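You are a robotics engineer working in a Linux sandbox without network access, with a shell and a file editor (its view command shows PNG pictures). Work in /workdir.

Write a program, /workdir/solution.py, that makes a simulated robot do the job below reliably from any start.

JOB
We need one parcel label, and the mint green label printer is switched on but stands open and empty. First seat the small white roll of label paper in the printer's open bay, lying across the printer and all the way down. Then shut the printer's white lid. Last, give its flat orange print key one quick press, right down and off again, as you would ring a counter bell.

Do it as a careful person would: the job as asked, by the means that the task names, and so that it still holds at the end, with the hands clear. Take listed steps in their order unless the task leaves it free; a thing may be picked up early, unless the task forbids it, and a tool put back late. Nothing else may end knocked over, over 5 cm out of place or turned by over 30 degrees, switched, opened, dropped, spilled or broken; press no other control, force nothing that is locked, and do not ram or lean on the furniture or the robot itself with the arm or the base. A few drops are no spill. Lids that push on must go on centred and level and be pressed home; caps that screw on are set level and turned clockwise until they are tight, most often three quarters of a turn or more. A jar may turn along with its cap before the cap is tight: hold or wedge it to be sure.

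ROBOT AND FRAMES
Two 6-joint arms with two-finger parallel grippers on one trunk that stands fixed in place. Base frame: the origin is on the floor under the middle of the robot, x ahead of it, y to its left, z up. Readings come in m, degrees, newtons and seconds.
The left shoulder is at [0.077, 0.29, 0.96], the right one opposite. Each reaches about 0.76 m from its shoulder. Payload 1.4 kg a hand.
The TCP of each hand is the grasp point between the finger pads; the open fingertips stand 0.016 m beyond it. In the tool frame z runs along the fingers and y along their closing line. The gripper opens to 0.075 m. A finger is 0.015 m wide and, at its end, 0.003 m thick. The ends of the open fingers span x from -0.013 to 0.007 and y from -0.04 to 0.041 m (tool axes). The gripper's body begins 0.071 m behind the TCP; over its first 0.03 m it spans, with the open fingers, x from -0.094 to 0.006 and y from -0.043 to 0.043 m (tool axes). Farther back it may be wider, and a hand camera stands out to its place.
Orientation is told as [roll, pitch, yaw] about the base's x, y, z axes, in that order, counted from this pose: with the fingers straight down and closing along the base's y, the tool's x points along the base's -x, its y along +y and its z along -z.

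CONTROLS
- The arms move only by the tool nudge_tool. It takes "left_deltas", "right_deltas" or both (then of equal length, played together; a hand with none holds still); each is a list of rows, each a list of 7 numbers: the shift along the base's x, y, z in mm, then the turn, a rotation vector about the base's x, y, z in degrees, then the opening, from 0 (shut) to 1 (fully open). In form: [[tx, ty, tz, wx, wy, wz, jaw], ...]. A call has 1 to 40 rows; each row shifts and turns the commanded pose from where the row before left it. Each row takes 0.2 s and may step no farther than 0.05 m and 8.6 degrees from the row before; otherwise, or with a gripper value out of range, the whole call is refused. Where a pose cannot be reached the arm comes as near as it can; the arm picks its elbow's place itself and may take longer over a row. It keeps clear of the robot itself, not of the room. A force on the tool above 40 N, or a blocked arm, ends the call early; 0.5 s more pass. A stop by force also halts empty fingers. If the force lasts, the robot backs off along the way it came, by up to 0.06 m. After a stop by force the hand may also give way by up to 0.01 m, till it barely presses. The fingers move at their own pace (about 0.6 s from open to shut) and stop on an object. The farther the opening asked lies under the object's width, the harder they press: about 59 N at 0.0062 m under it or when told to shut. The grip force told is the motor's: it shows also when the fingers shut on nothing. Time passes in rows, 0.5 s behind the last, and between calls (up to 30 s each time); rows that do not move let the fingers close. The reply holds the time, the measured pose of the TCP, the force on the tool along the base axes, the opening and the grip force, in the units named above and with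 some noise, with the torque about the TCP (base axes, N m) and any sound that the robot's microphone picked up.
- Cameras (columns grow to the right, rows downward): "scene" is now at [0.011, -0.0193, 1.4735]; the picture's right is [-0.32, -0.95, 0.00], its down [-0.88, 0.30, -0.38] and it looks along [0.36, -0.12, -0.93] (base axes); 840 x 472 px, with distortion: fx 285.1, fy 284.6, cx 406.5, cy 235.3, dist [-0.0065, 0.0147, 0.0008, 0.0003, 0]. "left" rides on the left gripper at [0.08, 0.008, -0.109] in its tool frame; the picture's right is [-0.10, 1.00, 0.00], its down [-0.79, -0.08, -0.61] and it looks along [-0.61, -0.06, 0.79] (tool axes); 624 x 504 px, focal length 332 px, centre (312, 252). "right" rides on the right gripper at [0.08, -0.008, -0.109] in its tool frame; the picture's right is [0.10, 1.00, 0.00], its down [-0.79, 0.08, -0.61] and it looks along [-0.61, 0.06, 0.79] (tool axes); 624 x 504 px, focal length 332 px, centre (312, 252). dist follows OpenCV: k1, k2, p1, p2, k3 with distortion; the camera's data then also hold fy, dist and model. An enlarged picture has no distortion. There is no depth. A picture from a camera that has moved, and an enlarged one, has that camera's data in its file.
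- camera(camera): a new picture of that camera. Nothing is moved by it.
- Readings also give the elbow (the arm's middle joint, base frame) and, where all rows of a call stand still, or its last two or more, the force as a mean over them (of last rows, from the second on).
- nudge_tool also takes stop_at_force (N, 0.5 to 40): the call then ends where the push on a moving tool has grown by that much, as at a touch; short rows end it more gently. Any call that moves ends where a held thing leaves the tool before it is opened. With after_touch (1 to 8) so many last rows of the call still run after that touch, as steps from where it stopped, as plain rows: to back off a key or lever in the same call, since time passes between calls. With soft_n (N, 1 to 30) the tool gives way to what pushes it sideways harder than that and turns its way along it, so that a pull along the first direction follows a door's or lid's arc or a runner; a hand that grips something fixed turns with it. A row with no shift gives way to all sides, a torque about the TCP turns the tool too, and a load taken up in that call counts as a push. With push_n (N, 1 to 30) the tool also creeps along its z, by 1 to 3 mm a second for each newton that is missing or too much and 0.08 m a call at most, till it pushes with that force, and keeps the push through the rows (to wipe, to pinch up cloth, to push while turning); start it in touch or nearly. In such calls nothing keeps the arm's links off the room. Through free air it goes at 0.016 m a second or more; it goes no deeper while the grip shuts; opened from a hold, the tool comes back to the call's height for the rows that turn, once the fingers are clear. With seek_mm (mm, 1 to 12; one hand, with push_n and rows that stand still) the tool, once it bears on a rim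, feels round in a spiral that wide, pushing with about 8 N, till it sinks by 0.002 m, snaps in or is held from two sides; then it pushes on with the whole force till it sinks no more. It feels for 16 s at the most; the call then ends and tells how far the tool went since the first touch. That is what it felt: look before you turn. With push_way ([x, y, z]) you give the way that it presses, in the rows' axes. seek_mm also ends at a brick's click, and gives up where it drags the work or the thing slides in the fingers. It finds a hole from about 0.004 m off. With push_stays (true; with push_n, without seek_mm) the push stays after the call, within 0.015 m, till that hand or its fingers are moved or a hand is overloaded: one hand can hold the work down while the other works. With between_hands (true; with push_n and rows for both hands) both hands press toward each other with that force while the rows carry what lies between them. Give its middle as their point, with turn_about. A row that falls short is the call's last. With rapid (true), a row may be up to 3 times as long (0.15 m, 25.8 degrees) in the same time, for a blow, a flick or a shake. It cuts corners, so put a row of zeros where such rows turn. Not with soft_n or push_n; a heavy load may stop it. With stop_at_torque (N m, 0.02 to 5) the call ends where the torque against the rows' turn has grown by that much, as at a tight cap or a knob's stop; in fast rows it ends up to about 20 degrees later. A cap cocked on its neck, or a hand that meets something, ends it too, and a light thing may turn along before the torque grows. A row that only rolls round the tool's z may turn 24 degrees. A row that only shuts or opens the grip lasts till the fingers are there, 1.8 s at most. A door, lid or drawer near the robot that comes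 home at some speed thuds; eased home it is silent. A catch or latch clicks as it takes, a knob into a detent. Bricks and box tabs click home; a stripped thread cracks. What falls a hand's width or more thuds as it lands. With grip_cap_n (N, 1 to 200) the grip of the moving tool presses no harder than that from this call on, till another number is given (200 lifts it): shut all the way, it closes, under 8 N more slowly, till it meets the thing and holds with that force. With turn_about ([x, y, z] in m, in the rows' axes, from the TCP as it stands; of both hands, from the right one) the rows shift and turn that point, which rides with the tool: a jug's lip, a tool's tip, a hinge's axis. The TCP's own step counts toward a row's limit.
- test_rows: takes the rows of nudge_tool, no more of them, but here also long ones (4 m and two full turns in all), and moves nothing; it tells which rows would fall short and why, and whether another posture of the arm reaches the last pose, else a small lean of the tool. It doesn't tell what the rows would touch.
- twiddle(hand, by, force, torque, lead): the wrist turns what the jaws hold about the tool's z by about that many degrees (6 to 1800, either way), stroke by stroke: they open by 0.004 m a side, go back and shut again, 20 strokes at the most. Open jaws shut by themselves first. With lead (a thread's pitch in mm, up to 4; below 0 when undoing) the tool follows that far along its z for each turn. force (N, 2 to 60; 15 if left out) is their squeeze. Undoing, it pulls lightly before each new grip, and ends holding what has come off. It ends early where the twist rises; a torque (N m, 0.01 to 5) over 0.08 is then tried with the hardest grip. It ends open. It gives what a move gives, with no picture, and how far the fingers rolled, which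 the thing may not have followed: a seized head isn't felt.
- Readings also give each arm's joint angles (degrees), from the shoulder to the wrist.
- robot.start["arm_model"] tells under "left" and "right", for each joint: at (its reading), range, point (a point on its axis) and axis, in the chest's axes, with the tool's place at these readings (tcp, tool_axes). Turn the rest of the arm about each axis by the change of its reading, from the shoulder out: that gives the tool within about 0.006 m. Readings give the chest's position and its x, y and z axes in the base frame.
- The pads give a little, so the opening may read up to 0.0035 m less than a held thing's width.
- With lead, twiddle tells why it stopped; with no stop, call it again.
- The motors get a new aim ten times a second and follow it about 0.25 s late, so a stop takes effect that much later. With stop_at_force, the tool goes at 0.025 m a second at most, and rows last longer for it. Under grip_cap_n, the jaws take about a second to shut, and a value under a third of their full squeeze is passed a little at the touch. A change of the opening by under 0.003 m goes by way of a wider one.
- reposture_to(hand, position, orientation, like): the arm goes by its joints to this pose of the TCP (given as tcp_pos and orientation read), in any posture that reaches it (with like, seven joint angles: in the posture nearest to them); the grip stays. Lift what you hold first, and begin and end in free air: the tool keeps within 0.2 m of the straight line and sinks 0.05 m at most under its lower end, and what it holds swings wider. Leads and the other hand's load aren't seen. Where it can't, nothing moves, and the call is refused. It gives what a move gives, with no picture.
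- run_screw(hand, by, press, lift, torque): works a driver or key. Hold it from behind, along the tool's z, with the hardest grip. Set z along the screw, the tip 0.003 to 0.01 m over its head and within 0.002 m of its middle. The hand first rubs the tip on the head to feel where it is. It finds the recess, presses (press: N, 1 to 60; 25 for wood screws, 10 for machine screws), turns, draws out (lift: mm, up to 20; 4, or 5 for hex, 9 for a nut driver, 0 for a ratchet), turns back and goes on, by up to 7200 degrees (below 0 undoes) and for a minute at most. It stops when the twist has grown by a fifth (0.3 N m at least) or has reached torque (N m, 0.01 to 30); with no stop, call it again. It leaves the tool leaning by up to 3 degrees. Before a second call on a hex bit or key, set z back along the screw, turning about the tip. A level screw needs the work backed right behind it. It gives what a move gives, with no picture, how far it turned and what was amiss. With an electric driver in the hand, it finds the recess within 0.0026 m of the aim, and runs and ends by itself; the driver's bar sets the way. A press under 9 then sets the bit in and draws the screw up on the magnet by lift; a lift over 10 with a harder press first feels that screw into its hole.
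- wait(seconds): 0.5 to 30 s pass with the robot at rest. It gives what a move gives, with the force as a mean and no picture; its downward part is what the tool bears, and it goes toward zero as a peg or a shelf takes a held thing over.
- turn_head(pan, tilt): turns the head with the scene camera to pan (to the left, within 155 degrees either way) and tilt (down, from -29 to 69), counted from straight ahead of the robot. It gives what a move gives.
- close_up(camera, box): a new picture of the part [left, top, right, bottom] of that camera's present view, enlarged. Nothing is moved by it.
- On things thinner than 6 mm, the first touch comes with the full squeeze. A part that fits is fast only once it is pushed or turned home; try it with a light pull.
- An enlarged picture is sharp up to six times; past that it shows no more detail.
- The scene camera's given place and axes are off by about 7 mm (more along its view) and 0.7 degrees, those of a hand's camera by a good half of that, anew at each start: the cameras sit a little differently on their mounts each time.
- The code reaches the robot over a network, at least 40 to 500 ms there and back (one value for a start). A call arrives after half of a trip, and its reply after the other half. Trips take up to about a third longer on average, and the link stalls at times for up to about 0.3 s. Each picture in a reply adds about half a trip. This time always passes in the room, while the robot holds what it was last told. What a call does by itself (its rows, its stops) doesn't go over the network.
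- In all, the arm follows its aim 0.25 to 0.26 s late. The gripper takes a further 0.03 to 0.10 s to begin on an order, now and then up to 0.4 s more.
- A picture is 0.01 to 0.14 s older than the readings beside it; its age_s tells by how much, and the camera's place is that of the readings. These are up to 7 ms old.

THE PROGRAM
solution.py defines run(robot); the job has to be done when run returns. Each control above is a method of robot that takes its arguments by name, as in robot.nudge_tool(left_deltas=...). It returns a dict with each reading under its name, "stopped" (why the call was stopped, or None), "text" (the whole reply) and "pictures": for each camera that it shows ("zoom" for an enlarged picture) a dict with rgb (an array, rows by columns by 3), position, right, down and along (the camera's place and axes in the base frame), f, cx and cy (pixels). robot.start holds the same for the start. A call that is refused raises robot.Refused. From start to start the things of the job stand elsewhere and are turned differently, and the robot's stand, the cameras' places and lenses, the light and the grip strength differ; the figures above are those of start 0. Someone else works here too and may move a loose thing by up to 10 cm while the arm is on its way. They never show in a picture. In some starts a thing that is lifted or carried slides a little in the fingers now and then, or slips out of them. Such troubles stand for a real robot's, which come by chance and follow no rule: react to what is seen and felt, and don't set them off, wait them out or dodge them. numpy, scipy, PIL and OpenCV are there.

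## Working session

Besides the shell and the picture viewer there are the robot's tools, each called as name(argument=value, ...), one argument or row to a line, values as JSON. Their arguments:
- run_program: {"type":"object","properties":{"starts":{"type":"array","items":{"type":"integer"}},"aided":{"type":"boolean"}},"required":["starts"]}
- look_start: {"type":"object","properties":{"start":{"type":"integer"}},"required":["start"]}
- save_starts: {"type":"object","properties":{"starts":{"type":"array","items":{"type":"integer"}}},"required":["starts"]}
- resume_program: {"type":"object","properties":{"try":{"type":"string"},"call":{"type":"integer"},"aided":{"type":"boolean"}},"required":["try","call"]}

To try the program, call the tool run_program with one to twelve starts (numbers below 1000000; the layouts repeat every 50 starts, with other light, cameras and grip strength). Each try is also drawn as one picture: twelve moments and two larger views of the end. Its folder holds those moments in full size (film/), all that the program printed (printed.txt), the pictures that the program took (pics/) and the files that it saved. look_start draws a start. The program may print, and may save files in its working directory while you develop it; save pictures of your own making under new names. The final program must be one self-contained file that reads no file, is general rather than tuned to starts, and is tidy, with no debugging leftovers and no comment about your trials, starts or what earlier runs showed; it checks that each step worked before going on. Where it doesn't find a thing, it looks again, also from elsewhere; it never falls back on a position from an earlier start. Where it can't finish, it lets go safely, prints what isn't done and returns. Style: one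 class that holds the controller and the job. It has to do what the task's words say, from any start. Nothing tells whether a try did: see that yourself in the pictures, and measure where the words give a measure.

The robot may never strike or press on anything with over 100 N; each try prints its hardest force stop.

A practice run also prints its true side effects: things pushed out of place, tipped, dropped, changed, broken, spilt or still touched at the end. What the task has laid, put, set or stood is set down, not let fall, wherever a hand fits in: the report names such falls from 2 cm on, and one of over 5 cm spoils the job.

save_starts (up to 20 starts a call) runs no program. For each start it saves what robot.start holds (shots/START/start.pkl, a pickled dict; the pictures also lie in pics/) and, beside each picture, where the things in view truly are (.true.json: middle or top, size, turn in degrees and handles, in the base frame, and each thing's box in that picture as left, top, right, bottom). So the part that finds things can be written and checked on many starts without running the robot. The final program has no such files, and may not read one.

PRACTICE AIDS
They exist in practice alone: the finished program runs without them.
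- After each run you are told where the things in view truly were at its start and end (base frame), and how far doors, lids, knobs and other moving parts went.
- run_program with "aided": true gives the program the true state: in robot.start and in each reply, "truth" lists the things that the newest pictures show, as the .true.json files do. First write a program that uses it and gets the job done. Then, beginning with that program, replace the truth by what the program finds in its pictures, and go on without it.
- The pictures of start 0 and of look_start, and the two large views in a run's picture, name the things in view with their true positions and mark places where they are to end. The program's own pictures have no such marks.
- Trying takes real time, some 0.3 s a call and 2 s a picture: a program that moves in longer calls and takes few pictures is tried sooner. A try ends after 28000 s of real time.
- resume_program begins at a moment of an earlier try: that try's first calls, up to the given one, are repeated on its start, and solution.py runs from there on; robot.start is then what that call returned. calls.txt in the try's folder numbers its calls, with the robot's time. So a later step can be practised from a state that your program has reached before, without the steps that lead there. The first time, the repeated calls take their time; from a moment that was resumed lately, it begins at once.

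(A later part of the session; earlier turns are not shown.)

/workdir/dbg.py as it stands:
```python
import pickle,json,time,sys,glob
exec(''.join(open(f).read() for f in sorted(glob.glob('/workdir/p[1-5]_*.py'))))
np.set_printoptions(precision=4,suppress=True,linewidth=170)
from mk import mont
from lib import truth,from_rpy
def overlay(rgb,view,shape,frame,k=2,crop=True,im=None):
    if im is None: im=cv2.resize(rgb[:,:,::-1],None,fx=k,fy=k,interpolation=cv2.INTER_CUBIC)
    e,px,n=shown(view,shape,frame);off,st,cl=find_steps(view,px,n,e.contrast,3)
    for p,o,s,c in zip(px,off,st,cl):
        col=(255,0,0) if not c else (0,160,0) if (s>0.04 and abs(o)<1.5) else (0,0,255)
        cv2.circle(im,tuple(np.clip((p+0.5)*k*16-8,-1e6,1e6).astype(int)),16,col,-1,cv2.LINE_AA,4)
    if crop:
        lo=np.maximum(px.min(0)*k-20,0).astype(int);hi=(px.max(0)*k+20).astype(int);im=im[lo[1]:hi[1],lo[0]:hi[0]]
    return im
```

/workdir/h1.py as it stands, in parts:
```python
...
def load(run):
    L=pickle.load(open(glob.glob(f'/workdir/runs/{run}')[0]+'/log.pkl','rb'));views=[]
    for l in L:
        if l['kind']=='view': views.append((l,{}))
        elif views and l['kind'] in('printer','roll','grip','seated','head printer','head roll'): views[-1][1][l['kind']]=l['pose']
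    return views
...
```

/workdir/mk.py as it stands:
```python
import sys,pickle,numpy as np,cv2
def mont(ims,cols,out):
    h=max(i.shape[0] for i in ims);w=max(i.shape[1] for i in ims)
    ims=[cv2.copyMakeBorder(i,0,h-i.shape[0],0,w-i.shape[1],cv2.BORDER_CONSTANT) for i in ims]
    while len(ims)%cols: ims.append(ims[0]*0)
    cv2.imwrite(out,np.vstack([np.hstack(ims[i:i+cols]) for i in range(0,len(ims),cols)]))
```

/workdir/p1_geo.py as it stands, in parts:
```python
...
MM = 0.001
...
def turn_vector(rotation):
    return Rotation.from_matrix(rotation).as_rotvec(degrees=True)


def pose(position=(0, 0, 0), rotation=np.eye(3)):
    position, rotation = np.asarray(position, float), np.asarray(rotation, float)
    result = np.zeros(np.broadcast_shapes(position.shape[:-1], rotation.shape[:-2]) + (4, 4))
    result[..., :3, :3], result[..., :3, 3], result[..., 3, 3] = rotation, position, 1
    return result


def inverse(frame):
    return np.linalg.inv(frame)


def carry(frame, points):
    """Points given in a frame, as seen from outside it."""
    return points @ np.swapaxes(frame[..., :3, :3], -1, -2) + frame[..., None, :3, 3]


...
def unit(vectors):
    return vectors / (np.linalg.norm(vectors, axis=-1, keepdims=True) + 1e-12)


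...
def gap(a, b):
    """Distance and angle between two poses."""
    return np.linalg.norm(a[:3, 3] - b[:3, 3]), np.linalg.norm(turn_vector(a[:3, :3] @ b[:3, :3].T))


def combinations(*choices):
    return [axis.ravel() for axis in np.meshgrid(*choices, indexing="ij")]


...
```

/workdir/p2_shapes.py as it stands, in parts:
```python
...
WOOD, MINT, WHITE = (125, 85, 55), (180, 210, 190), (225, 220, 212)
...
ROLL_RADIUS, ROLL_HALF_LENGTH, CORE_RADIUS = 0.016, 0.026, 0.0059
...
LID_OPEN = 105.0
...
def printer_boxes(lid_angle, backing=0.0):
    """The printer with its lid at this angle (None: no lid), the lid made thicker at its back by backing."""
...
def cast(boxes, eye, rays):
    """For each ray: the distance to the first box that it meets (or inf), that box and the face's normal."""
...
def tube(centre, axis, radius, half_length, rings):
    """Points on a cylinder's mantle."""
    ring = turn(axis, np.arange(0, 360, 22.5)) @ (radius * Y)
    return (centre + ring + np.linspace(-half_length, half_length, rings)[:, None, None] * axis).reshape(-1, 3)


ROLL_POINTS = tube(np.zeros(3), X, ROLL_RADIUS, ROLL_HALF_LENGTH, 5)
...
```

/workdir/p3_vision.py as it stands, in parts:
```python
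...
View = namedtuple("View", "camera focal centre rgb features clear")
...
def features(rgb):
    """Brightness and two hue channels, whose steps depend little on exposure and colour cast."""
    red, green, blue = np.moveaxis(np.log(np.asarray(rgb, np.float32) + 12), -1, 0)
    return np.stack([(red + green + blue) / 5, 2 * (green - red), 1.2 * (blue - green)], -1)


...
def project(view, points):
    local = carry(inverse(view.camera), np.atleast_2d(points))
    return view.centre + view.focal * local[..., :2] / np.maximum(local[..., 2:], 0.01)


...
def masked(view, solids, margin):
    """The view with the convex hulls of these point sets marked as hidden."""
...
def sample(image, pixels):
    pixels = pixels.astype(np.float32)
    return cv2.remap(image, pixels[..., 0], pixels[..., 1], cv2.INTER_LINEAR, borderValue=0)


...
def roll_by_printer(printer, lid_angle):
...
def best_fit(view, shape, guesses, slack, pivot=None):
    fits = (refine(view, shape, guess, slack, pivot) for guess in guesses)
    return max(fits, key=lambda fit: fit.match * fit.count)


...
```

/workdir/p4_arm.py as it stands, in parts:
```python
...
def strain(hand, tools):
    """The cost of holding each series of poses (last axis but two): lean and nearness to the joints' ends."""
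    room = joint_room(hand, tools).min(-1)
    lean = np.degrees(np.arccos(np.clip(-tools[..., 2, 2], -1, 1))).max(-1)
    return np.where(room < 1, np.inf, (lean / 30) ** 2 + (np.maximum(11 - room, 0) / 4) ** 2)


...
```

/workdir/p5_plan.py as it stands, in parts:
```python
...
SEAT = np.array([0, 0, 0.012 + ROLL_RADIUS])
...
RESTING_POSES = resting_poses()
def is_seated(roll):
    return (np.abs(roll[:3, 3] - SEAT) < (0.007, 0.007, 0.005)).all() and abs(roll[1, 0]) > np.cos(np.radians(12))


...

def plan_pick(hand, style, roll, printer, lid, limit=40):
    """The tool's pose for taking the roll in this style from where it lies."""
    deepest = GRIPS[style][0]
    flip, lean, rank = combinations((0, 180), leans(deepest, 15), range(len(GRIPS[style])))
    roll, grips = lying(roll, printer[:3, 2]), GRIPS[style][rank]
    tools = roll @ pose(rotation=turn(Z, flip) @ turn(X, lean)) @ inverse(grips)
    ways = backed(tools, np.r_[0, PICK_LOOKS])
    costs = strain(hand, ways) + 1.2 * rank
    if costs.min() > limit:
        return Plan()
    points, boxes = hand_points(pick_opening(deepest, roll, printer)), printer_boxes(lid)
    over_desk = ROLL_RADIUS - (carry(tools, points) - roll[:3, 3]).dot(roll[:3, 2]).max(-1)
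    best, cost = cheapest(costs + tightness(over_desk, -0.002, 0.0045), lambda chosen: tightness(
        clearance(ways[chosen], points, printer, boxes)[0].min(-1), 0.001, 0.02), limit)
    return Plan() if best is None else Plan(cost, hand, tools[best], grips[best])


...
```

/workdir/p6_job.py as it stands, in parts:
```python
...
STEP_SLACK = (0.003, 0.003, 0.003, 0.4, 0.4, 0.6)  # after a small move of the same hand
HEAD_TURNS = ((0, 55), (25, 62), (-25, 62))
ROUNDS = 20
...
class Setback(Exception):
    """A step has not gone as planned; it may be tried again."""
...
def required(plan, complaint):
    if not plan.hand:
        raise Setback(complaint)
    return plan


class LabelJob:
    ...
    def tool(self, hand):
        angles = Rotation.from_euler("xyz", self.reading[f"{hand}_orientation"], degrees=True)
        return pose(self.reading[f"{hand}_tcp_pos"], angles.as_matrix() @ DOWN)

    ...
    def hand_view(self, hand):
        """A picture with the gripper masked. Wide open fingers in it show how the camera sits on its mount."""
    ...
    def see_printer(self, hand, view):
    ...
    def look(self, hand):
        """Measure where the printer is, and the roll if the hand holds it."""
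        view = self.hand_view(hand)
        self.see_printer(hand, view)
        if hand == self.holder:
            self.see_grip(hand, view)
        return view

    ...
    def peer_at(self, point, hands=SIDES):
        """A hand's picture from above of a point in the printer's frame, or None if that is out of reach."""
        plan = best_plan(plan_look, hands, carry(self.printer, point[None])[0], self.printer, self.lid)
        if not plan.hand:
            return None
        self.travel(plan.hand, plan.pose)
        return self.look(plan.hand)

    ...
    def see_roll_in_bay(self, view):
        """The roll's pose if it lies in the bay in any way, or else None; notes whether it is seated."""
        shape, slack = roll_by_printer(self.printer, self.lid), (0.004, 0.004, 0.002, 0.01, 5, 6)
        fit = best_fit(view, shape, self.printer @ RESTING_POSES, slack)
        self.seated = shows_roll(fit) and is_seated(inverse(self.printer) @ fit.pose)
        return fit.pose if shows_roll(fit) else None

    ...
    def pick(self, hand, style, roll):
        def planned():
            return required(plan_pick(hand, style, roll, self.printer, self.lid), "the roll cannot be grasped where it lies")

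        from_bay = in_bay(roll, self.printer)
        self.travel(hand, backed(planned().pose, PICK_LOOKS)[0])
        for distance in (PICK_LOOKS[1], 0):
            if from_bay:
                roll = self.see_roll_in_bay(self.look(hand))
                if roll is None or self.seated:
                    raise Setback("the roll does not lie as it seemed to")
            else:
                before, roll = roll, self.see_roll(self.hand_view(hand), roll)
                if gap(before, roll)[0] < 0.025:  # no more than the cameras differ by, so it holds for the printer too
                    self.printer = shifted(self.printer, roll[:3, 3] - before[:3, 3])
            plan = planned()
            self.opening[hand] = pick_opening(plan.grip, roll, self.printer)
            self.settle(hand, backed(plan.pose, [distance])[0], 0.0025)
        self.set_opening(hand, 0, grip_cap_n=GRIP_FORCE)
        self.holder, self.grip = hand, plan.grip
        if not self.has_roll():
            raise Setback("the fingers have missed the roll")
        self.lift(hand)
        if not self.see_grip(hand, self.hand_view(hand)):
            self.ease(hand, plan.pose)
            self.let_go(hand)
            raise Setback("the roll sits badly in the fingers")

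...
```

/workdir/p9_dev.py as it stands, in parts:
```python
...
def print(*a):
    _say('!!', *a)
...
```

View /workdir/v/lv.png

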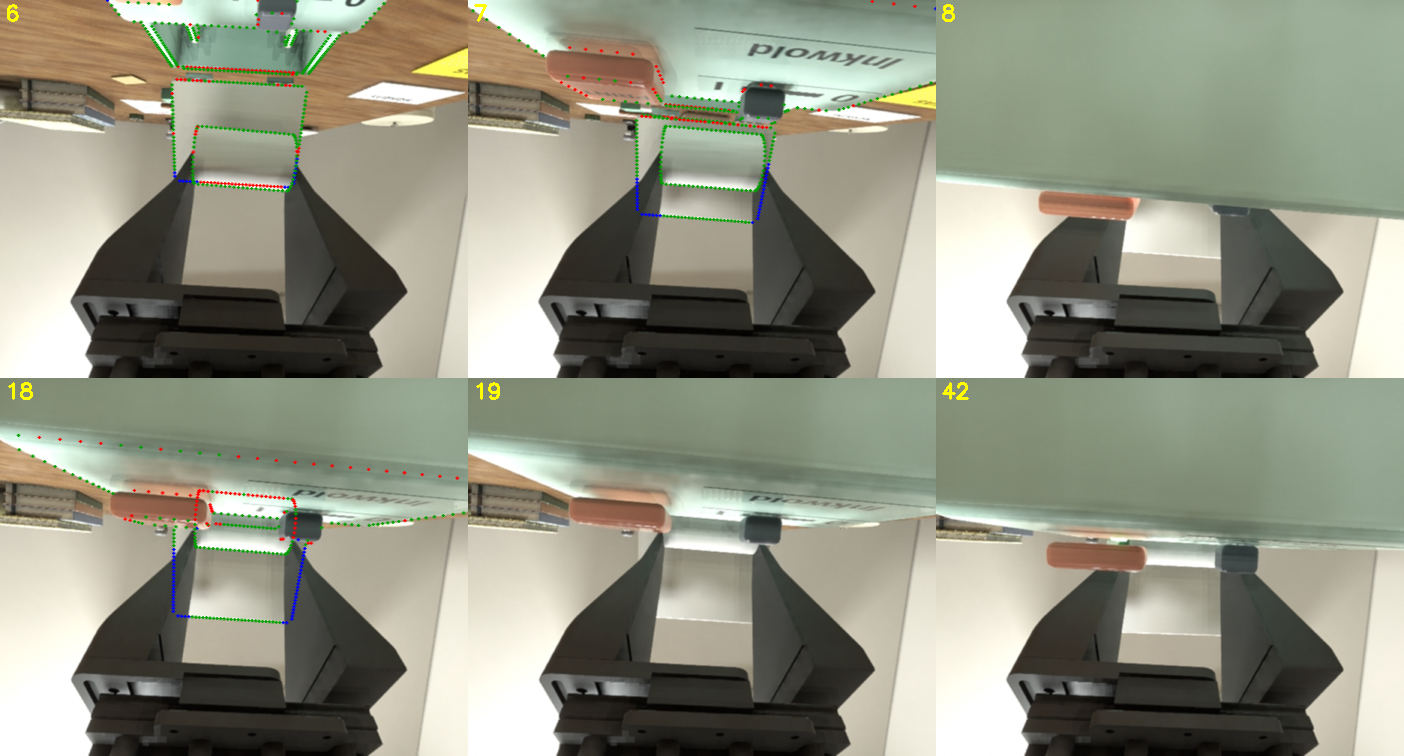

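```bash
cd /workdir && python3 - <<'EOF'
s=open('p5_plan.py').read()
s=s.replace('''def plan_pick(hand, style, roll, printer, lid, limit=40):
    """The tool's pose for taking the roll in this style from where it lies."""''','''def plan_pick(hand, style, roll, printer, lid, like=None, limit=40):
    """The tool's pose for taking the roll in this style from where it lies, turned about like a given pose."""''')
s=s.replace('''    costs = strain(hand, ways) + 1.2 * rank
''','''    costs = strain(hand, ways) + 1.2 * rank
    if like is not None:
        costs += (np.linalg.norm(turn_vector(tools[:, :3, :3] @ like[:3, :3].T), axis=1) / 12) ** 2
''')
open('p5_plan.py','w').write(s)
s=open('p6_job.py').read()
s=s.replace('''        def planned():
            return required(plan_pick(hand, style, roll, self.printer, self.lid), "the roll cannot be grasped where it lies")
''','''        def planned(like=None):
            return required(plan_pick(hand, style, roll, self.printer, self.lid, like), "the roll cannot be grasped where it lies")
''')
s=s.replace("            plan = planned()\n","            plan = planned(like=self.tool(hand))\n")
s=s.replace('''        view = self.hand_view(hand)
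        self.see_printer(hand, view)
''','''        view = self.hand_view(hand)
        if (inverse(self.printer) @ view.camera)[2, 3] > LOWEST_SIGHT or gap(self.tool(hand), self.last_look)[0] > 0.08:
            self.see_printer(hand, view)
''')
s=s.replace('''HEAD_TURNS = ''','''LOWEST_SIGHT = 0.075  # a camera below this sees only the printer's side, so the last few centimetres go by the readings
HEAD_TURNS = ''')
s=s.replace('''        self.see_roll_in_bay(self.look(hand))
        if not self.seated:
            raise Setback("the roll has not settled in its seat")''','''        if self.see_roll_in_bay(self.look(hand)) is None:
            self.see_roll_in_bay(self.peer_at(SEAT) or self.look(hand))
        if not self.seated:
            raise Setback("the roll has not settled in its seat")''')
open('p6_job.py','w').write(s)
EOF
sed -n '/== seat/,$p' runs/028_start33/dev.txt | cut -c1-210 | sed -n '62,125p'
```

```text
view 32 right 0.98 printer [699.1  -3.  756.4] y-162.0 [-1.3 -1.7] grip [ 8.2  0.1 26.4] y90.0 [ 0.3 -0. ] UNSEEN
    ROLL [-0.3  0.3 58.4] [0.6 0.2] 
  t164.2 r n3 d [ -3   0 -24] Fz 1.2 op 0.0515 e 46   miss [-1.  -1.  -3.8]
view 33 right 0.98 <0.70/86> printer [699.8  -3.  756.1] y-161.1 [-0.9 -1.8] <0.12/2> <0.20/4> grip [ 8.2  0.1 26.4] y90.0 [ 0.3 -0. ] UNSEEN
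    ROLL [ 2.5  0.4 41.4] [-0.9 -0.1] 
  t166.8 r n2 d [ 4  0 -5] Fz 2.1 op 0.0515 e 45   miss [ 0.3 -0.  -0.8]
  t168.0 r n1 d [0 0 0] Fz 0.8 op 0.0583 e 45  
  t169.5 r n4 d [ 3 -1 54] Fz -2.1 op 0.0583 e 40   miss [ 2.1  0.4 -3.5]
view 34 right 0.98 printer [700.5  -4.1 757. ] y-161.4 [-1.4 -1.8] tip [ 0.9  0.6 81.2] <0.52/11>
!! Setback: the roll has not settled in its seat.
  t178.9 r n24 d [-438 -428  140] Fz 1.1 op 0.0583 e 99   miss [ 2.4 -2.4  0.5]
  t180.0 r n1 d [0 0 0] Fz -0.5 op 0.0752 e 99  
view 35 head 
view 36 zoom  <0.85/639> head printer [691.9  -3.6 748.9] y-160.9 [0. 0.] lid 104.0
== peer_at
  t194.8 r n22 d [343 440 -84] Fz -0.9 op 0.0752 e 39   miss [-4.7  3.9  3.2]
view 37 right 0.98 printer [697.   -2.6 752.4] y-161.5 [-1.  -2.4] tip [ 88.4 -41.4 154.4] <0.96/75>
    BAY [ 2.  -0.1 27.9] [0.1 0.2] True true [ 1.9 -0.7 28. ]
  t203.1 r n22 d [-342 -441   82] Fz 0.8 op 0.0752 e 99   miss [ 2.6 -3.4  0.5]
view 38 head 
view 39 zoom  <0.86/640> head printer [691.9  -3.6 748.9] y-160.9 [0. 0.] lid 104.0
== shut_lid
  t218.3 l n20 d [ 389 -422 -107] Fz 2.0 op 0.0747 e 88   miss [-0.8  1.7  1.4]
view 40 left 0.96 <0.87/278> printer [692.4 -16.1 752.8] y-160.3 [4.7 3.1] tip [ 42.7 -31.1 135.1]
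  t222.1 l n1 d [0 0 0] Fz 0.7 op 0.0001 e 88  
  t224.4 l n7 d [124  51 -16] Fz 4.5 op 0.0001 e 46   miss [ 1.7 -1.5  1. ]
  t226.0 l n4 d [ -3  -1 -38] Fz 1.7 op 0.0001 e 46   miss [1.1 1.1 2.6]
  t229.9 l n15 d [-90 -32  11] Fz -1.4 op 0.0001 e 87   miss [-0.5  1.3  0.1]
  t231.5 l n4 d [-36 -11  27] Fz -3.5 op 0.0001 e 97   miss [-1.2 -1.1 -6.1]
  t237.0 l n23 d [-385  416  124] Fz -0.9 op 0.0001 e 100   miss [-1.5  1.1 -1.8]
  t238.3 l n1 d [0 0 0] Fz -1.0 op 0.0745 e 100  
view 41 head 
view 42 zoom  <0.58/403> head printer [691.6  -3.8 749.7] y-161.1 [0. 0.] lid 27.0
== shut_lid
  t252.2 l n20 d [ 393 -447  -85] Fz 0.1 op 0.0745 e 50   miss [-1.7 -0.2  3.8]
view 43 left 0.99 <0.84/270> printer [702.6 -13.5 750.8] y-157.3 [2.1 3.8] tip [ 51.9 -13.6 154.4]
  t255.4 l n1 d [0 0 0] Fz 0.1 op 0.0 e 50  
  t257.2 l n5 d [ 38  38 -33] Fz 2.4 op 0.0 e 55   miss [ 1.1  0.4 -1.2]
  t258.8 l n4 d [ -2  -4 -39] Fz 2.2 op 0.0 e 59   miss [-0.4  1.4  0.1]
  t261.1 l n8 d [-12  -9 -40] Fz 3.3 op 0.0 e 65  ['heard: click'] miss [ 4.3 -0.1  9.7]
  t262.6 l n4 d [-24   1  49] Fz -3.2 op 0.0 e 77   miss [ 1.5  1.6 -2.1]
  t267.3 l n19 d [-392  420  149] Fz 1.9 op 0.0 e 100   miss [ 2.3 -2.6 -0.8]
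  t268.6 l n1 d [0 0 0] Fz 0.8 op 0.0749 e 100  
view 44 head 
view 45 zoom  <0.85/416> head printer [691.9  -3.8 749.6] y-161.0 [0. 0.] lid 0.0
== tap_key
  t281.1 r n18 d [371 382 -99] Fz 2.1 op 0.0752 e 52   miss [1.2 1.6 3.8]
view 46 right 0.98 <0.90/355> printer [699.9  -3.6 757.8] y-161.6 [-1.2 -1.6] tip [ 78.5  21.  136.2]
  t285.2 r n1 d [0 0 0] Fz 0.4 op 0.0 e 52  
  t287.2 r n5 d [  5  -2 -26] Fz -0.4 op 0.0 e 60   miss [-0.2  1.1 -4.2]
view 47 right 0.98 printer [699.3  -5.5 757.8] y-161.6 [-1.  -1.6] tip [ 74.3  23.  104. ]
  t288.7 r n1 d [ -1  -5 -23] Fz 3.4 op 0.0 e 62   miss [ 1.3 -1.4  0.6]
  t289.8 r n2 d [ -2   5 -12] Fz 1.8 op 0.0 e 63   miss [-1.2  1.2 -0.3]
view 48 right 0.98 printer [698.4  -3.9 757. ] y-161.4 [-1.1 -1.5] tip [75.7 25.7 81. ]
  t291.3 r n1 d [ 0  0 -5] Fz 1.7 op 0.0 e 64  
  t292.3 r n1 d [ 0  0 -4] Fz 1.6 op 0.0 e 64  
  t294.4 r n6 d [ 0  0 22] Fz -2.9 op 0.0 e 64  ['heard: click']
  t296.1 r n4 d [ 3  0 33] Fz -0.8 op 0.0 e 60   miss [-0.5 -0.8 -1.2]
== peer_at
  t298.1 r n6 d [-72 -26 -31] Fz 2.2 op 0.0 e 58   miss [-1.1  0.   0.5]
view 49 right 0.98 printer [700.1  -8.1 755.6] y-161.8 [-0.9 -1.2] tip [155.1  20.5  95. ]
INK 0.178
  t302.7 r n16 d [-305 -354  146] Fz 1.4 op 0.0 e 100   miss [ 0.5 -1.1 -0.9]
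  t304.0 r n1 d [0 0 0] Fz 1.2 op 0.075 e 100  
```

View /workdir/runs/028_start33/film.png

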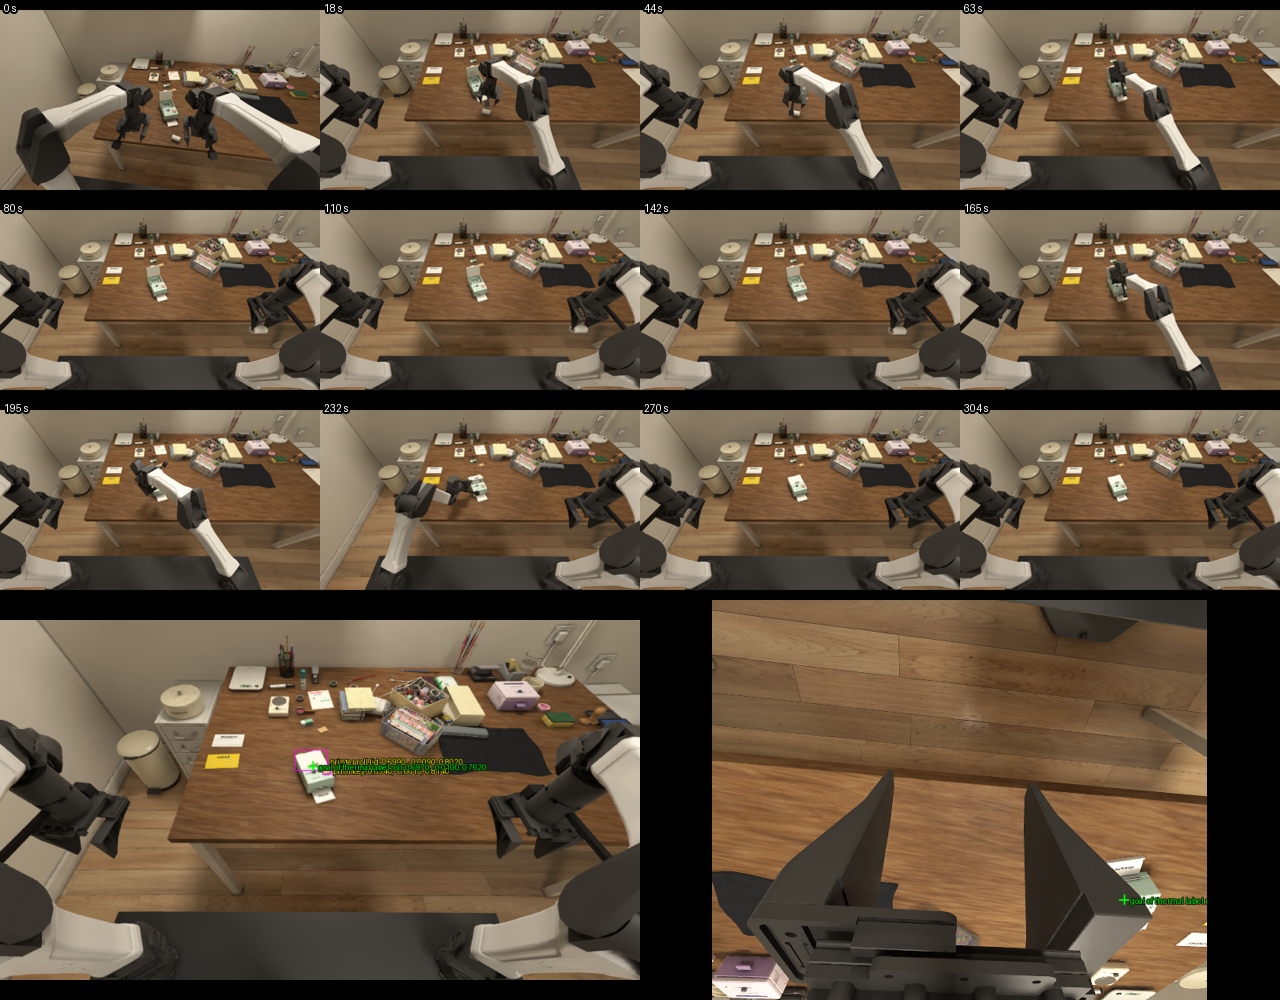

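```bash
cd /workdir && cat h1.py && cat > h7.py <<'EOF'
from dbg import *
def getview(l):
    rgb=cv2.imdecode(l['rgb'],1).astype(np.float32)
    return View(l['camera'],l['focal'],l['centre'],rgb,features(rgb),cv2.imdecode(l['clear'],0))
np.set_printoptions(precision=1,suppress=True,linewidth=170)
for run in sorted(glob.glob('runs/02[678]*')):
    L=pickle.load(open(run+'/log.pkl','rb'));out=[]
    v=None
    for l in L:
        if l['kind']=='view': v=l
        if l['kind']=='head printer' and l['lid']>90:
            view=getview(v);P=l['pose']
            fit=best_fit(view,roll_by_printer(P,l['lid']),P@RESTING_POSES,(0.004,0.004,0.002,0.01,5,6))
            T=v['truth'];tr=''
            if 'thermal label roll' in T:
                d=(inverse(P)@pose(T['thermal label roll']['centre']))[:3,3];tr='IN' if np.linalg.norm(d[:2])<0.045 else 'out'
            g=inverse(P)@fit.pose
            out.append(f'{tr}:{fit.match:.2f}/{fit.count}'+(f'{g[:3,3]*1e3}{"S" if is_seated(g) else ""}' if fit.match>0.6 else ''))
    print(run[5:],' '.join(out[:1]+out[-2:]))
EOF
python3 h7.py
```

```text
from dbg import *
def load(run):
    L=pickle.load(open(glob.glob(f'/workdir/runs/{run}')[0]+'/log.pkl','rb'));views=[]
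    for l in L:
        if l['kind']=='view': views.append((l,{}))
        elif views and l['kind'] in('printer','roll','grip','seated','head printer','head roll'): views[-1][1][l['kind']]=l['pose']
    return views
def getview(l):
    rgb=cv2.imdecode(l['rgb'],1).astype(np.float32)
    return View(l['camera'],l['focal'],l['centre'],rgb,features(rgb),cv2.imdecode(l['clear'],0))
def true_roll(l,printer):
    T=l['truth']
    if 'thermal label roll' in T and 'printer roll bay' in T:
        b=T['printer roll bay'];d=np.array(T['thermal label roll']['centre'])-(*b['top'][:2],0.75)
        y=b['yaw']-90;y+=180*round((heading(printer)-y)/180)
        return turn(Z,-y)@d
026_start0 out:0.56/44 out:0.57/45 IN:0.98/51[ 0.5  0.3 28. ]S
026_start13 out:0.54/50 IN:0.91/78[ 2.  -2.5 28.1]S IN:0.90/77[ 2.  -2.4 28.1]S
026_start2 out:0.91/31[ 7.6  3.3 28.8] out:0.91/31[ 7.5  3.8 28.9] IN:0.97/35[ 1.9  0.3 28.3]S
026_start22 out:0.82/36[-12.4  -0.   37.2] out:0.82/36[-12.1   0.   37.2] out:0.82/36[-12.1   0.   37.2]
026_start3 out:0.60/40 out:0.60/40 IN:0.94/80[-2.9  2.2 27.9]S
026_start5 out:0.47/53 out:0.47/53 IN:0.88/70[-2.2  1.1 28.2]S
027_start11 out:0.81/50[ 5.7 -4.8 29.9] out:0.84/53[ 5.9 -5.9 31.2] IN:0.91/72[-1.3  0.2 28. ]S
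027_start15 out:0.64/50[ 0.7 -6.9 40.2] out:0.49/44 IN:0.92/46[ 0.4  1.2 28. ]S
027_start22 out:0.80/35[-12.4  -0.   37.1] out:0.82/36[-12.3  -0.1  37.2] IN:0.93/70[-1.5 -1.1 28.2]S
027_start24 out:0.81/34[15.1 -4.3 29.2] IN:0.90/90[-21.1   0.3  30.6] IN:0.88/88[-19.9  -0.2  32.1]
027_start25 out:0.95/38[ 4.8  3.9 28.4]S out:0.69/45[ 9.  -0.8 29.5] IN:0.95/41[-0.6  0.4 27.9]S
027_start26 out:0.59/39 out:0.64/34[13.5 -0.4 30. ] IN:0.92/72[-1.4  0.4 28.2]S
027_start28 out:0.45/43 out:0.45/51 IN:0.92/69[-2.3  0.4 27.7]S
027_start30 out:0.48/42 IN:0.86/63[-1.9  0.4 28. ]S IN:0.89/65[-1.9  0.2 28. ]S
027_start31 out:0.70/40[ 0.5  3.4 39.3] out:0.70/40[ 0.5  3.4 39.3] IN:0.89/34[-0.3  1.6 28. ]S
027_start33 out:0.83/40[-3.2 -4.2 28.5]S IN:0.75/78[-22.2   2.1  30.2] IN:0.76/79[-22.1   1.8  30.2]
027_start37 out:0.67/34[13.1  1.  36.2] out:0.65/43[ 2.6  7.7 30.5] IN:0.90/70[-1.9 -0.2 28.4]S
027_start9 out:0.79/38[-3.  -4.1 28.5]S IN:0.82/66[-22.   -0.9  30.2] IN:0.81/65[-21.9  -0.9  30.2]
028_start24 out:0.61/44[-5.7 -4.1 29. ]S out:0.80/33[15.1 -3.9 29.2] IN:0.84/67[-2.8  2.3 28.8]S
028_start33 out:0.81/39[-3.2 -4.  28.6]S IN:0.95/57[ 1.7 -0.  27.6]S IN:0.98/59[ 1.8 -0.2 27.6]S
028_start37 out:0.68/34[12.9  1.1 36.1] IN:0.91/75[ 0.6 -1.1 28.2]S IN:0.93/76[ 0.6 -1.2 28.2]S
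028_start9 out:0.77/37[-2.8 -3.5 28.6]S IN:0.98/47[-2.   1.  28.3]S IN:0.81/57[-1.8 -0.2 28.6]S
```

```bash
cd /workdir && cat > h8.py <<'EOF'
from dbg import *
from h1 import load,getview
np.set_printoptions(precision=2,suppress=True,linewidth=170)
def hue_test(view,P,lid,roll):
    boxes=printer_boxes(lid);eye=(inverse(P)@view.camera)[:3,3]
    pts=carry(inverse(P)@roll,tube(np.zeros(3),X,ROLL_RADIUS,ROLL_HALF_LENGTH*0.85,9))
    c=(inverse(P)@roll);ax=c[:3,0];rel=pts-c[:3,3];n=unit(rel-np.outer(rel@ax,ax))
    sight=pts-eye;d=np.linalg.norm(sight,axis=1)
    reach,box,_=cast(boxes,eye,unit(sight))
    vis=((n*unit(sight)).sum(1)<-0.35)&(reach>d+0.001)
    px=project(view,carry(P,pts))[None];vis&=sample(view.clear,px)[0]>0
    overmint=vis&np.isfinite(reach)&(boxes.colours[box]==MINT).all(1)
    f=sample(view.features,px)[0]
    # reference hues
    g=np.column_stack(combinations(np.arange(-60,160,3),np.arange(-50,51,3),[30]))*MM
    reach,box,nn=cast(boxes,eye,unit(g-eye));hit=np.isfinite(reach)
    q=project(view,carry(P,g))[None];ok=hit&(sample(view.clear,q)[0]>0);ff=sample(view.features,q)[0]
    mint=np.median(ff[ok&(boxes.colours[box]==MINT).all(1)],0);white=np.median(ff[ok&(boxes.colours[box]==WHITE).all(1)],0)
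    return overmint.sum(),(np.median(f[overmint],0) if overmint.any() else np.zeros(3)),mint,white
rows=[]
for run in sorted(glob.glob('runs/02[678]*')):
    seen=0
    for l,fs in load(run[5:]):
        P=fs.get('printer',fs.get('head printer'))
        if P is None or l['lid']<90 or 'thermal label roll' not in l['truth']: continue
        d=(inverse(P)@pose(l['truth']['thermal label roll']['centre']))[:3,3]
        inside=np.linalg.norm(d[:2])<0.045 and d[2]<0.06
        if l['grip'] is not None and d[2]<0.075: continue
        view=getview(l)
        if l['grip'] is not None: view=masked(view,[carry(l['tool']@l['grip'],ROLL_POINTS)],6)
        fit=best_fit(view,roll_by_printer(P,LID_OPEN),P@RESTING_POSES,(0.004,0.004,0.002,0.01,5,6))
        n,f,m,w=hue_test(view,P,LID_OPEN,fit.pose)
        rows.append((l['hand']=='zoom',inside,fit.match,fit.count,is_seated(inverse(P)@fit.pose),n,f[1],m[1],w[1],f[0],m[0],w[0],run[5:]))
pickle.dump(rows,open('h8.pkl','wb'))
for r in sorted(rows):
    if r[1] or r[2]>0.68: print('head' if r[0] else 'hand','IN ' if r[1] else 'out','%.2f/%d'%r[2:4],'S' if r[4] else '-',r[5],'hue %.2f mint %.2f white %.2f | br %.2f %.2f %.2f'%r[6:12],r[12])
print(sum(not r[0] and not r[1] for r in rows),'empty hand views')
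EOF
time python3 h8.py > h8.txt; grep -c . h8.txt; grep '^hand' h8.txt; tail -1 h8.txt; grep '^head' h8.txt | awk 'NR%4==0'
```

```text
249
hand out 0.68/45 - 27 hue 0.26 mint 0.19 white 0.10 | br 2.85 2.86 2.94 027_start33
hand out 0.68/52 - 20 hue 0.31 mint 0.25 white 0.16 | br 3.06 2.95 2.97 028_start24
hand out 0.72/33 - 28 hue 0.12 mint 0.05 white -0.05 | br 3.25 3.15 3.19 026_start5
hand out 0.73/30 - 16 hue 0.17 mint 0.13 white -0.05 | br 3.04 3.17 2.94 027_start15
hand out 0.74/37 - 22 hue 0.18 mint 0.11 white -0.05 | br 3.19 3.17 3.03 027_start25
hand out 0.87/40 - 31 hue 0.33 mint 0.24 white 0.05 | br 2.84 3.02 3.20 028_start37
hand out 0.90/26 - 8 hue 0.43 mint 0.43 white 0.02 | br 2.73 3.03 3.28 028_start9
hand out 0.93/26 - 8 hue 0.45 mint 0.43 white 0.03 | br 2.63 3.00 3.23 028_start9
hand out 0.94/34 S 21 hue 0.20 mint 0.12 white -0.05 | br 3.00 3.19 3.04 027_start15
hand IN  0.36/9 - 7 hue 0.43 mint 0.19 white nan | br 3.04 3.31 nan 028_start9
hand IN  0.52/11 - 5 hue 0.34 mint 0.12 white nan | br 2.92 2.92 nan 028_start33
hand IN  0.67/49 - 18 hue 0.01 mint 0.13 white -0.01 | br 3.23 3.13 3.25 027_start37
hand IN  0.68/47 - 23 hue 0.01 mint 0.11 white -0.02 | br 3.18 3.15 3.30 028_start37
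hand IN  0.69/78 S 43 hue -0.02 mint 0.18 white -0.02 | br 3.22 3.14 3.22 026_start3
hand IN  0.73/55 S 35 hue 0.03 mint 0.18 white 0.03 | br 3.29 3.28 3.23 027_start28
hand IN  0.75/85 S 41 hue 0.00 mint 0.19 white 0.00 | br 3.35 3.28 3.23 028_start9
hand IN  0.77/69 S 34 hue 0.02 mint 0.21 white -0.01 | br 3.16 2.97 3.12 026_start13
hand IN  0.77/76 S 35 hue -0.02 mint 0.09 white -0.02 | br 3.29 3.25 3.29 027_start11
hand IN  0.80/82 S 29 hue 0.00 mint 0.16 white -0.00 | br 3.31 3.26 3.27 027_start31
hand IN  0.85/68 - 43 hue 0.00 mint 0.12 white 0.01 | br 3.35 3.32 3.30 027_start9
hand IN  0.85/68 - 43 hue 0.01 mint 0.19 white 0.01 | br 3.34 3.30 3.27 027_start9
hand IN  0.86/69 - 43 hue 0.00 mint 0.17 white 0.01 | br 3.35 3.31 3.28 027_start9
hand IN  0.87/45 S 22 hue -0.01 mint 0.22 white 0.00 | br 3.33 3.12 3.28 028_start9
hand IN  0.87/85 S 28 hue 0.00 mint 0.01 white -0.02 | br 3.35 3.33 3.31 026_start5
hand IN  0.87/68 - 47 hue -0.07 mint 0.10 white -0.10 | br 3.22 3.18 3.17 027_start33
hand IN  0.87/68 S 53 hue -0.03 mint 0.10 white -0.03 | br 3.26 3.27 3.30 027_start25
hand IN  0.88/70 - 43 hue 0.00 mint 0.14 white 0.01 | br 3.35 3.32 3.29 027_start9
hand IN  0.88/70 - 43 hue 0.00 mint 0.09 white 0.00 | br 3.35 3.33 3.31 027_start9
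hand IN  0.88/69 - 43 hue 0.00 mint 0.03 white 0.00 | br 3.35 3.34 3.35 027_start9
hand IN  0.89/71 - 36 hue 0.01 mint 0.21 white 0.00 | br 3.35 3.29 3.23 027_start24
hand IN  0.89/71 - 43 hue 0.00 mint 0.11 white 0.01 | br 3.35 3.32 3.31 027_start9
hand IN  0.89/71 - 43 hue 0.00 mint 0.13 white 0.00 | br 3.35 3.32 3.29 027_start9
hand IN  0.89/72 - 24 hue 0.00 mint 0.18 white 0.10 | br 3.35 3.09 3.21 027_start9
hand IN  0.89/83 S 32 hue 0.00 mint 0.12 white -0.00 | br 3.35 3.28 3.23 026_start2
hand IN  0.90/70 - 36 hue 0.03 mint 0.21 white 0.01 | br 3.32 3.26 3.20 027_start24
hand IN  0.90/70 - 36 hue 0.04 mint 0.21 white 0.01 | br 3.31 3.25 3.19 027_start24
hand IN  0.90/70 - 45 hue -0.07 mint 0.10 white -0.08 | br 3.24 3.20 3.22 027_start33
hand IN  0.90/70 - 45 hue -0.07 mint 0.10 white -0.08 | br 3.25 3.21 3.22 027_start33
hand IN  0.90/70 - 45 hue -0.07 mint 0.10 white -0.08 | br 3.25 3.20 3.22 027_start33
hand IN  0.90/70 - 47 hue -0.07 mint 0.10 white -0.10 | br 3.21 3.17 3.17 027_start33
hand IN  0.90/72 S 36 hue -0.04 mint 0.11 white -0.03 | br 3.11 3.10 3.01 027_start15
hand IN  0.91/79 S 32 hue -0.05 mint 0.13 white -0.05 | br 2.77 2.92 2.80 027_start15
hand IN  0.91/71 - 36 hue 0.04 mint 0.21 white 0.01 | br 3.30 3.24 3.19 027_start24
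hand IN  0.91/71 - 43 hue 0.00 mint 0.11 white 0.00 | br 3.35 3.30 3.32 027_start9
hand IN  0.91/71 - 45 hue -0.08 mint 0.11 white -0.10 | br 3.19 3.14 3.09 027_start33
hand IN  0.91/71 - 45 hue -0.07 mint 0.10 white -0.10 | br 3.23 3.19 3.18 027_start33
hand IN  0.91/73 - 45 hue -0.08 mint 0.11 white -0.10 | br 3.22 3.17 3.13 027_start33
hand IN  0.91/73 - 45 hue -0.08 mint 0.11 white -0.10 | br 3.25 3.20 3.15 027_start33
hand IN  0.91/73 - 45 hue -0.07 mint 0.11 white -0.10 | br 3.22 3.17 3.12 027_start33
hand IN  0.91/73 - 45 hue -0.06 mint 0.11 white -0.10 | br 3.28 3.23 3.17 027_start33
hand IN  0.91/73 - 45 hue -0.05 mint 0.11 white -0.10 | br 3.31 3.26 3.22 027_start33
hand IN  0.91/42 S 12 hue 0.00 mint 0.16 white 0.00 | br 3.34 3.24 3.30 028_start33
hand IN  0.91/63 S 11 hue 0.03 mint 0.25 white 0.06 | br 3.30 3.14 3.29 027_start28
hand IN  0.91/53 S 25 hue 0.06 mint 0.20 white 0.05 | br 3.24 3.09 3.02 028_start24
hand IN  0.92/67 S 34 hue 0.03 mint 0.20 white 0.02 | br 3.22 3.16 3.08 027_start37
hand IN  0.92/35 S 27 hue 0.03 mint 0.25 white 0.03 | br 3.28 2.99 3.18 028_start37
hand IN  0.92/71 S 16 hue -0.07 mint 0.08 white -0.04 | br 3.01 3.07 3.02 027_start25
hand IN  0.92/72 - 45 hue -0.08 mint 0.12 white -0.10 | br 3.24 3.19 3.15 027_start33
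hand IN  0.92/72 - 45 hue -0.06 mint 0.11 white -0.10 | br 3.30 3.25 3.20 027_start33
hand IN  0.92/72 - 45 hue -0.06 mint 0.09 white -0.07 | br 3.28 3.24 3.19 027_start33
hand IN  0.93/74 - 43 hue 0.01 mint 0.19 white 0.01 | br 3.32 3.26 3.25 027_start9
hand IN  0.93/74 - 45 hue -0.08 mint 0.11 white -0.10 | br 3.24 3.19 3.14 027_start33
hand IN  0.93/88 S 31 hue 0.00 mint 0.22 white 0.00 | br 3.35 3.27 3.30 027_start22
hand IN  0.93/66 S 28 hue 0.01 mint 0.17 white 0.04 | br 3.31 3.05 3.16 027_start30
hand IN  0.94/73 - 45 hue -0.07 mint 0.11 white -0.10 | br 3.23 3.17 3.13 027_start33
hand IN  0.94/73 - 45 hue -0.07 mint 0.10 white -0.09 | br 3.24 3.19 3.21 027_start33
hand IN  0.94/73 S 32 hue -0.05 mint 0.18 white -0.05 | br 3.27 3.15 3.27 026_start13
hand IN  0.94/75 - 36 hue 0.03 mint 0.22 white 0.01 | br 3.31 3.23 3.18 027_start24
hand IN  0.94/75 - 36 hue 0.03 mint 0.21 white 0.01 | br 3.31 3.25 3.19 027_start24
hand IN  0.94/75 - 43 hue 0.01 mint 0.19 white 0.01 | br 3.31 3.25 3.24 027_start9
hand IN  0.94/77 S 17 hue -0.03 mint 0.17 white -0.02 | br 3.07 2.98 2.98 027_start31
hand IN  0.94/66 S 9 hue 0.03 mint 0.25 white 0.05 | br 3.23 3.08 3.23 027_start26
hand IN  0.94/67 S 27 hue 0.01 mint 0.17 white 0.03 | br 3.27 2.93 3.09 027_start30
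hand IN  0.94/68 S 8 hue 0.04 mint 0.27 white 0.06 | br 3.17 2.93 3.05 027_start22
hand IN  0.95/74 - 43 hue 0.00 mint 0.17 white 0.00 | br 3.32 3.27 3.28 027_start9
hand IN  0.95/74 - 43 hue 0.01 mint 0.17 white 0.00 | br 3.30 3.25 3.26 027_start9
hand IN  0.95/76 - 36 hue 0.03 mint 0.21 white 0.01 | br 3.31 3.25 3.20 027_start24
hand IN  0.95/76 - 36 hue 0.03 mint 0.21 white 0.01 | br 3.33 3.26 3.21 027_start24
hand IN  0.95/61 S 12 hue -0.18 mint 0.02 white -0.15 | br 2.90 2.99 2.92 026_start0
hand IN  0.96/91 - 36 hue 0.04 mint 0.22 white 0.10 | br 3.24 2.99 3.10 027_start24
hand IN  0.96/70 S 6 hue -0.04 mint 0.10 white 0.01 | br 3.16 3.05 3.10 026_start2
hand IN  0.96/75 - 43 hue 0.00 mint 0.10 white 0.00 | br 3.35 3.31 3.32 027_start9
hand IN  0.96/75 - 43 hue 0.00 mint 0.11 white 0.00 | br 3.35 3.31 3.32 027_start9
hand IN  0.96/75 - 43 hue 0.01 mint 0.17 white 0.00 | br 3.32 3.26 3.28 027_start9
hand IN  0.96/75 S 50 hue 0.00 mint 0.13 white 0.05 | br 3.35 3.31 3.32 027_start26
hand IN  0.96/77 - 36 hue 0.03 mint 0.22 white 0.01 | br 3.28 3.20 3.15 027_start24
hand IN  0.96/77 - 36 hue 0.03 mint 0.21 white 0.01 | br 3.32 3.26 3.21 027_start24
hand IN  0.97/76 - 43 hue 0.00 mint 0.08 white 0.00 | br 3.35 3.32 3.33 027_start9
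hand IN  0.97/76 - 43 hue 0.01 mint 0.14 white 0.00 | br 3.34 3.29 3.30 027_start9
hand IN  0.97/76 S 36 hue -0.01 mint 0.08 white -0.05 | br 3.31 3.23 3.24 028_start33
hand IN  0.97/77 - 20 hue -0.03 mint 0.16 white 0.09 | br 3.29 2.85 3.05 027_start33
hand IN  0.99/69 S 6 hue -0.03 mint 0.09 white -0.02 | br 3.32 3.10 3.18 027_start11
hand IN  0.99/70 S 17 hue 0.04 mint 0.29 white 0.06 | br 3.02 2.94 2.99 027_start30
hand IN  0.99/72 S 4 hue 0.05 mint 0.24 white 0.04 | br 3.28 2.94 3.14 028_start24
hand IN  0.99/77 S 34 hue 0.00 mint 0.22 white -0.01 | br 3.35 3.23 3.19 028_start37
hand IN  0.99/77 S 36 hue -0.04 mint 0.03 white -0.12 | br 3.34 3.31 3.29 026_start0
hand IN  0.99/79 - 36 hue 0.02 mint 0.22 white 0.01 | br 3.27 3.19 3.14 027_start24
hand IN  0.99/79 - 36 hue 0.03 mint 0.22 white 0.01 | br 3.32 3.23 3.18 027_start24
hand IN  0.99/79 - 36 hue 0.03 mint 0.22 white 0.01 | br 3.29 3.21 3.16 027_start24
hand IN  0.99/79 - 36 hue 0.03 mint 0.22 white 0.01 | br 3.27 3.19 3.13 027_start24
hand IN  1.00/49 S 0 hue 0.00 mint 0.00 white 0.00 | br 0.00 2.95 3.35 026_start5
hand IN  1.00/58 S 0 hue 0.00 mint 0.13 white -0.07 | br 0.00 2.95 3.17 026_start3
hand IN  1.00/78 - 43 hue 0.01 mint 0.15 white 0.00 | br 3.34 3.29 3.30 027_start9
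hand IN  1.00/80 - 36 hue 0.00 mint 0.21 white 0.00 | br 3.34 3.27 3.22 027_start24
hand IN  1.00/80 - 36 hue 0.02 mint 0.22 white 0.01 | br 3.32 3.24 3.19 027_start24
hand IN  1.00/80 - 36 hue 0.02 mint 0.22 white 0.01 | br 3.27 3.19 3.14 027_start24
hand IN  1.00/80 - 36 hue 0.03 mint 0.22 white 0.01 | br 3.30 3.22 3.17 027_start24
hand IN  1.00/80 - 36 hue 0.04 mint 0.21 white 0.01 | br 3.31 3.25 3.19 027_start24
57 empty hand views
head out 0.77/37 S 36 hue 0.41 mint 0.28 white 0.05 | br 2.89 3.01 3.17 028_start9
head out 0.79/38 S 36 hue 0.42 mint 0.28 white 0.05 | br 2.88 3.00 3.16 028_start9
head out 0.80/32 - 18 hue 0.27 mint 0.23 white 0.01 | br 3.28 3.10 3.21 028_start24
head out 0.81/34 - 18 hue 0.29 mint 0.24 white 0.01 | br 3.20 3.10 3.20 027_start24
head out 0.82/36 - 23 hue 0.25 mint 0.26 white 0.02 | br 3.16 2.95 2.96 026_start22
head out 0.82/36 - 23 hue 0.25 mint 0.26 white 0.02 | br 3.16 2.95 2.96 026_start22
head out 0.82/36 - 23 hue 0.26 mint 0.26 white 0.02 | br 3.16 2.95 2.96 026_start22
head out 0.82/36 - 23 hue 0.26 mint 0.26 white 0.02 | br 3.16 2.95 2.96 026_start22
head out 0.82/36 - 23 hue 0.26 mint 0.26 white 0.02 | br 3.16 2.95 2.96 026_start22
head out 0.82/33 - 18 hue 0.27 mint 0.23 white 0.01 | br 3.28 3.10 3.21 028_start24
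head out 0.83/40 S 36 hue 0.24 mint 0.14 white -0.03 | br 2.86 2.99 3.13 028_start33
head out 0.85/41 S 36 hue 0.23 mint 0.14 white -0.02 | br 2.86 2.99 3.13 028_start33
head out 0.90/36 S 27 hue 0.32 mint 0.21 white -0.03 | br 2.86 2.98 3.12 027_start25
head out 0.94/34 - 18 hue 0.32 mint 0.28 white 0.05 | br 3.14 3.00 3.15 028_start9
head out 0.97/39 S 27 hue 0.31 mint 0.21 white -0.03 | br 2.85 2.98 3.12 027_start25
head IN  0.75/80 - 51 hue -0.05 mint 0.12 white -0.05 | br 3.26 3.02 3.11 027_start33
head IN  0.76/80 - 51 hue -0.04 mint 0.13 white -0.06 | br 3.26 3.01 3.11 027_start33
head IN  0.78/82 - 51 hue -0.05 mint 0.13 white -0.05 | br 3.26 3.01 3.09 027_start33
head IN  0.80/83 - 51 hue -0.04 mint 0.13 white -0.05 | br 3.26 3.02 3.10 027_start33
head IN  0.81/64 - 54 hue 0.06 mint 0.24 white 0.05 | br 3.26 3.07 3.10 027_start9
head IN  0.81/65 - 54 hue 0.07 mint 0.24 white 0.05 | br 3.25 3.08 3.10 027_start9
head IN  0.82/66 - 54 hue 0.06 mint 0.24 white 0.05 | br 3.25 3.08 3.10 027_start9
head IN  0.83/84 - 52 hue 0.03 mint 0.12 white 0.01 | br 3.29 3.15 3.17 027_start24
head IN  0.85/68 - 54 hue 0.06 mint 0.24 white 0.05 | br 3.25 3.08 3.10 027_start9
head IN  0.86/63 S 29 hue 0.01 mint 0.25 white -0.01 | br 3.17 2.93 2.97 027_start30
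head IN  0.87/69 - 54 hue 0.06 mint 0.24 white 0.05 | br 3.26 3.07 3.10 027_start9
head IN  0.88/88 - 52 hue 0.02 mint 0.12 white 0.01 | br 3.29 3.15 3.17 027_start24
head IN  0.89/64 S 29 hue 0.01 mint 0.25 white -0.01 | br 3.17 2.92 2.99 027_start30
head IN  0.89/90 - 52 hue 0.03 mint 0.12 white 0.01 | br 3.30 3.15 3.17 027_start24
head IN  0.90/70 S 39 hue -0.02 mint 0.18 white -0.06 | br 3.22 2.96 3.10 027_start37
head IN  0.91/78 S 22 hue 0.05 mint 0.25 white -0.00 | br 3.17 2.91 3.12 026_start13
head IN  0.92/46 S 23 hue -0.09 mint 0.13 white -0.10 | br 3.29 3.03 3.10 027_start15
head IN  0.93/76 S 33 hue -0.02 mint 0.18 white -0.06 | br 3.22 2.95 3.10 028_start37
head IN  0.95/41 S 16 hue -0.01 mint 0.20 white -0.03 | br 3.26 3.00 3.13 027_start25
head IN  0.98/59 S 32 hue -0.03 mint 0.13 white -0.07 | br 3.33 3.01 3.23 028_start33
numpy/_core/fromnumeric.py:3860: RuntimeWarning: Mean of empty slice.
  return _methods._mean(a, axis=axis, dtype=dtype,
numpy/_core/_methods.py:136: RuntimeWarning: invalid value encountered in divide
  ret = um.true_divide(

real	6m32.424s
user	6m18.599s
sys	0m1.306s
```

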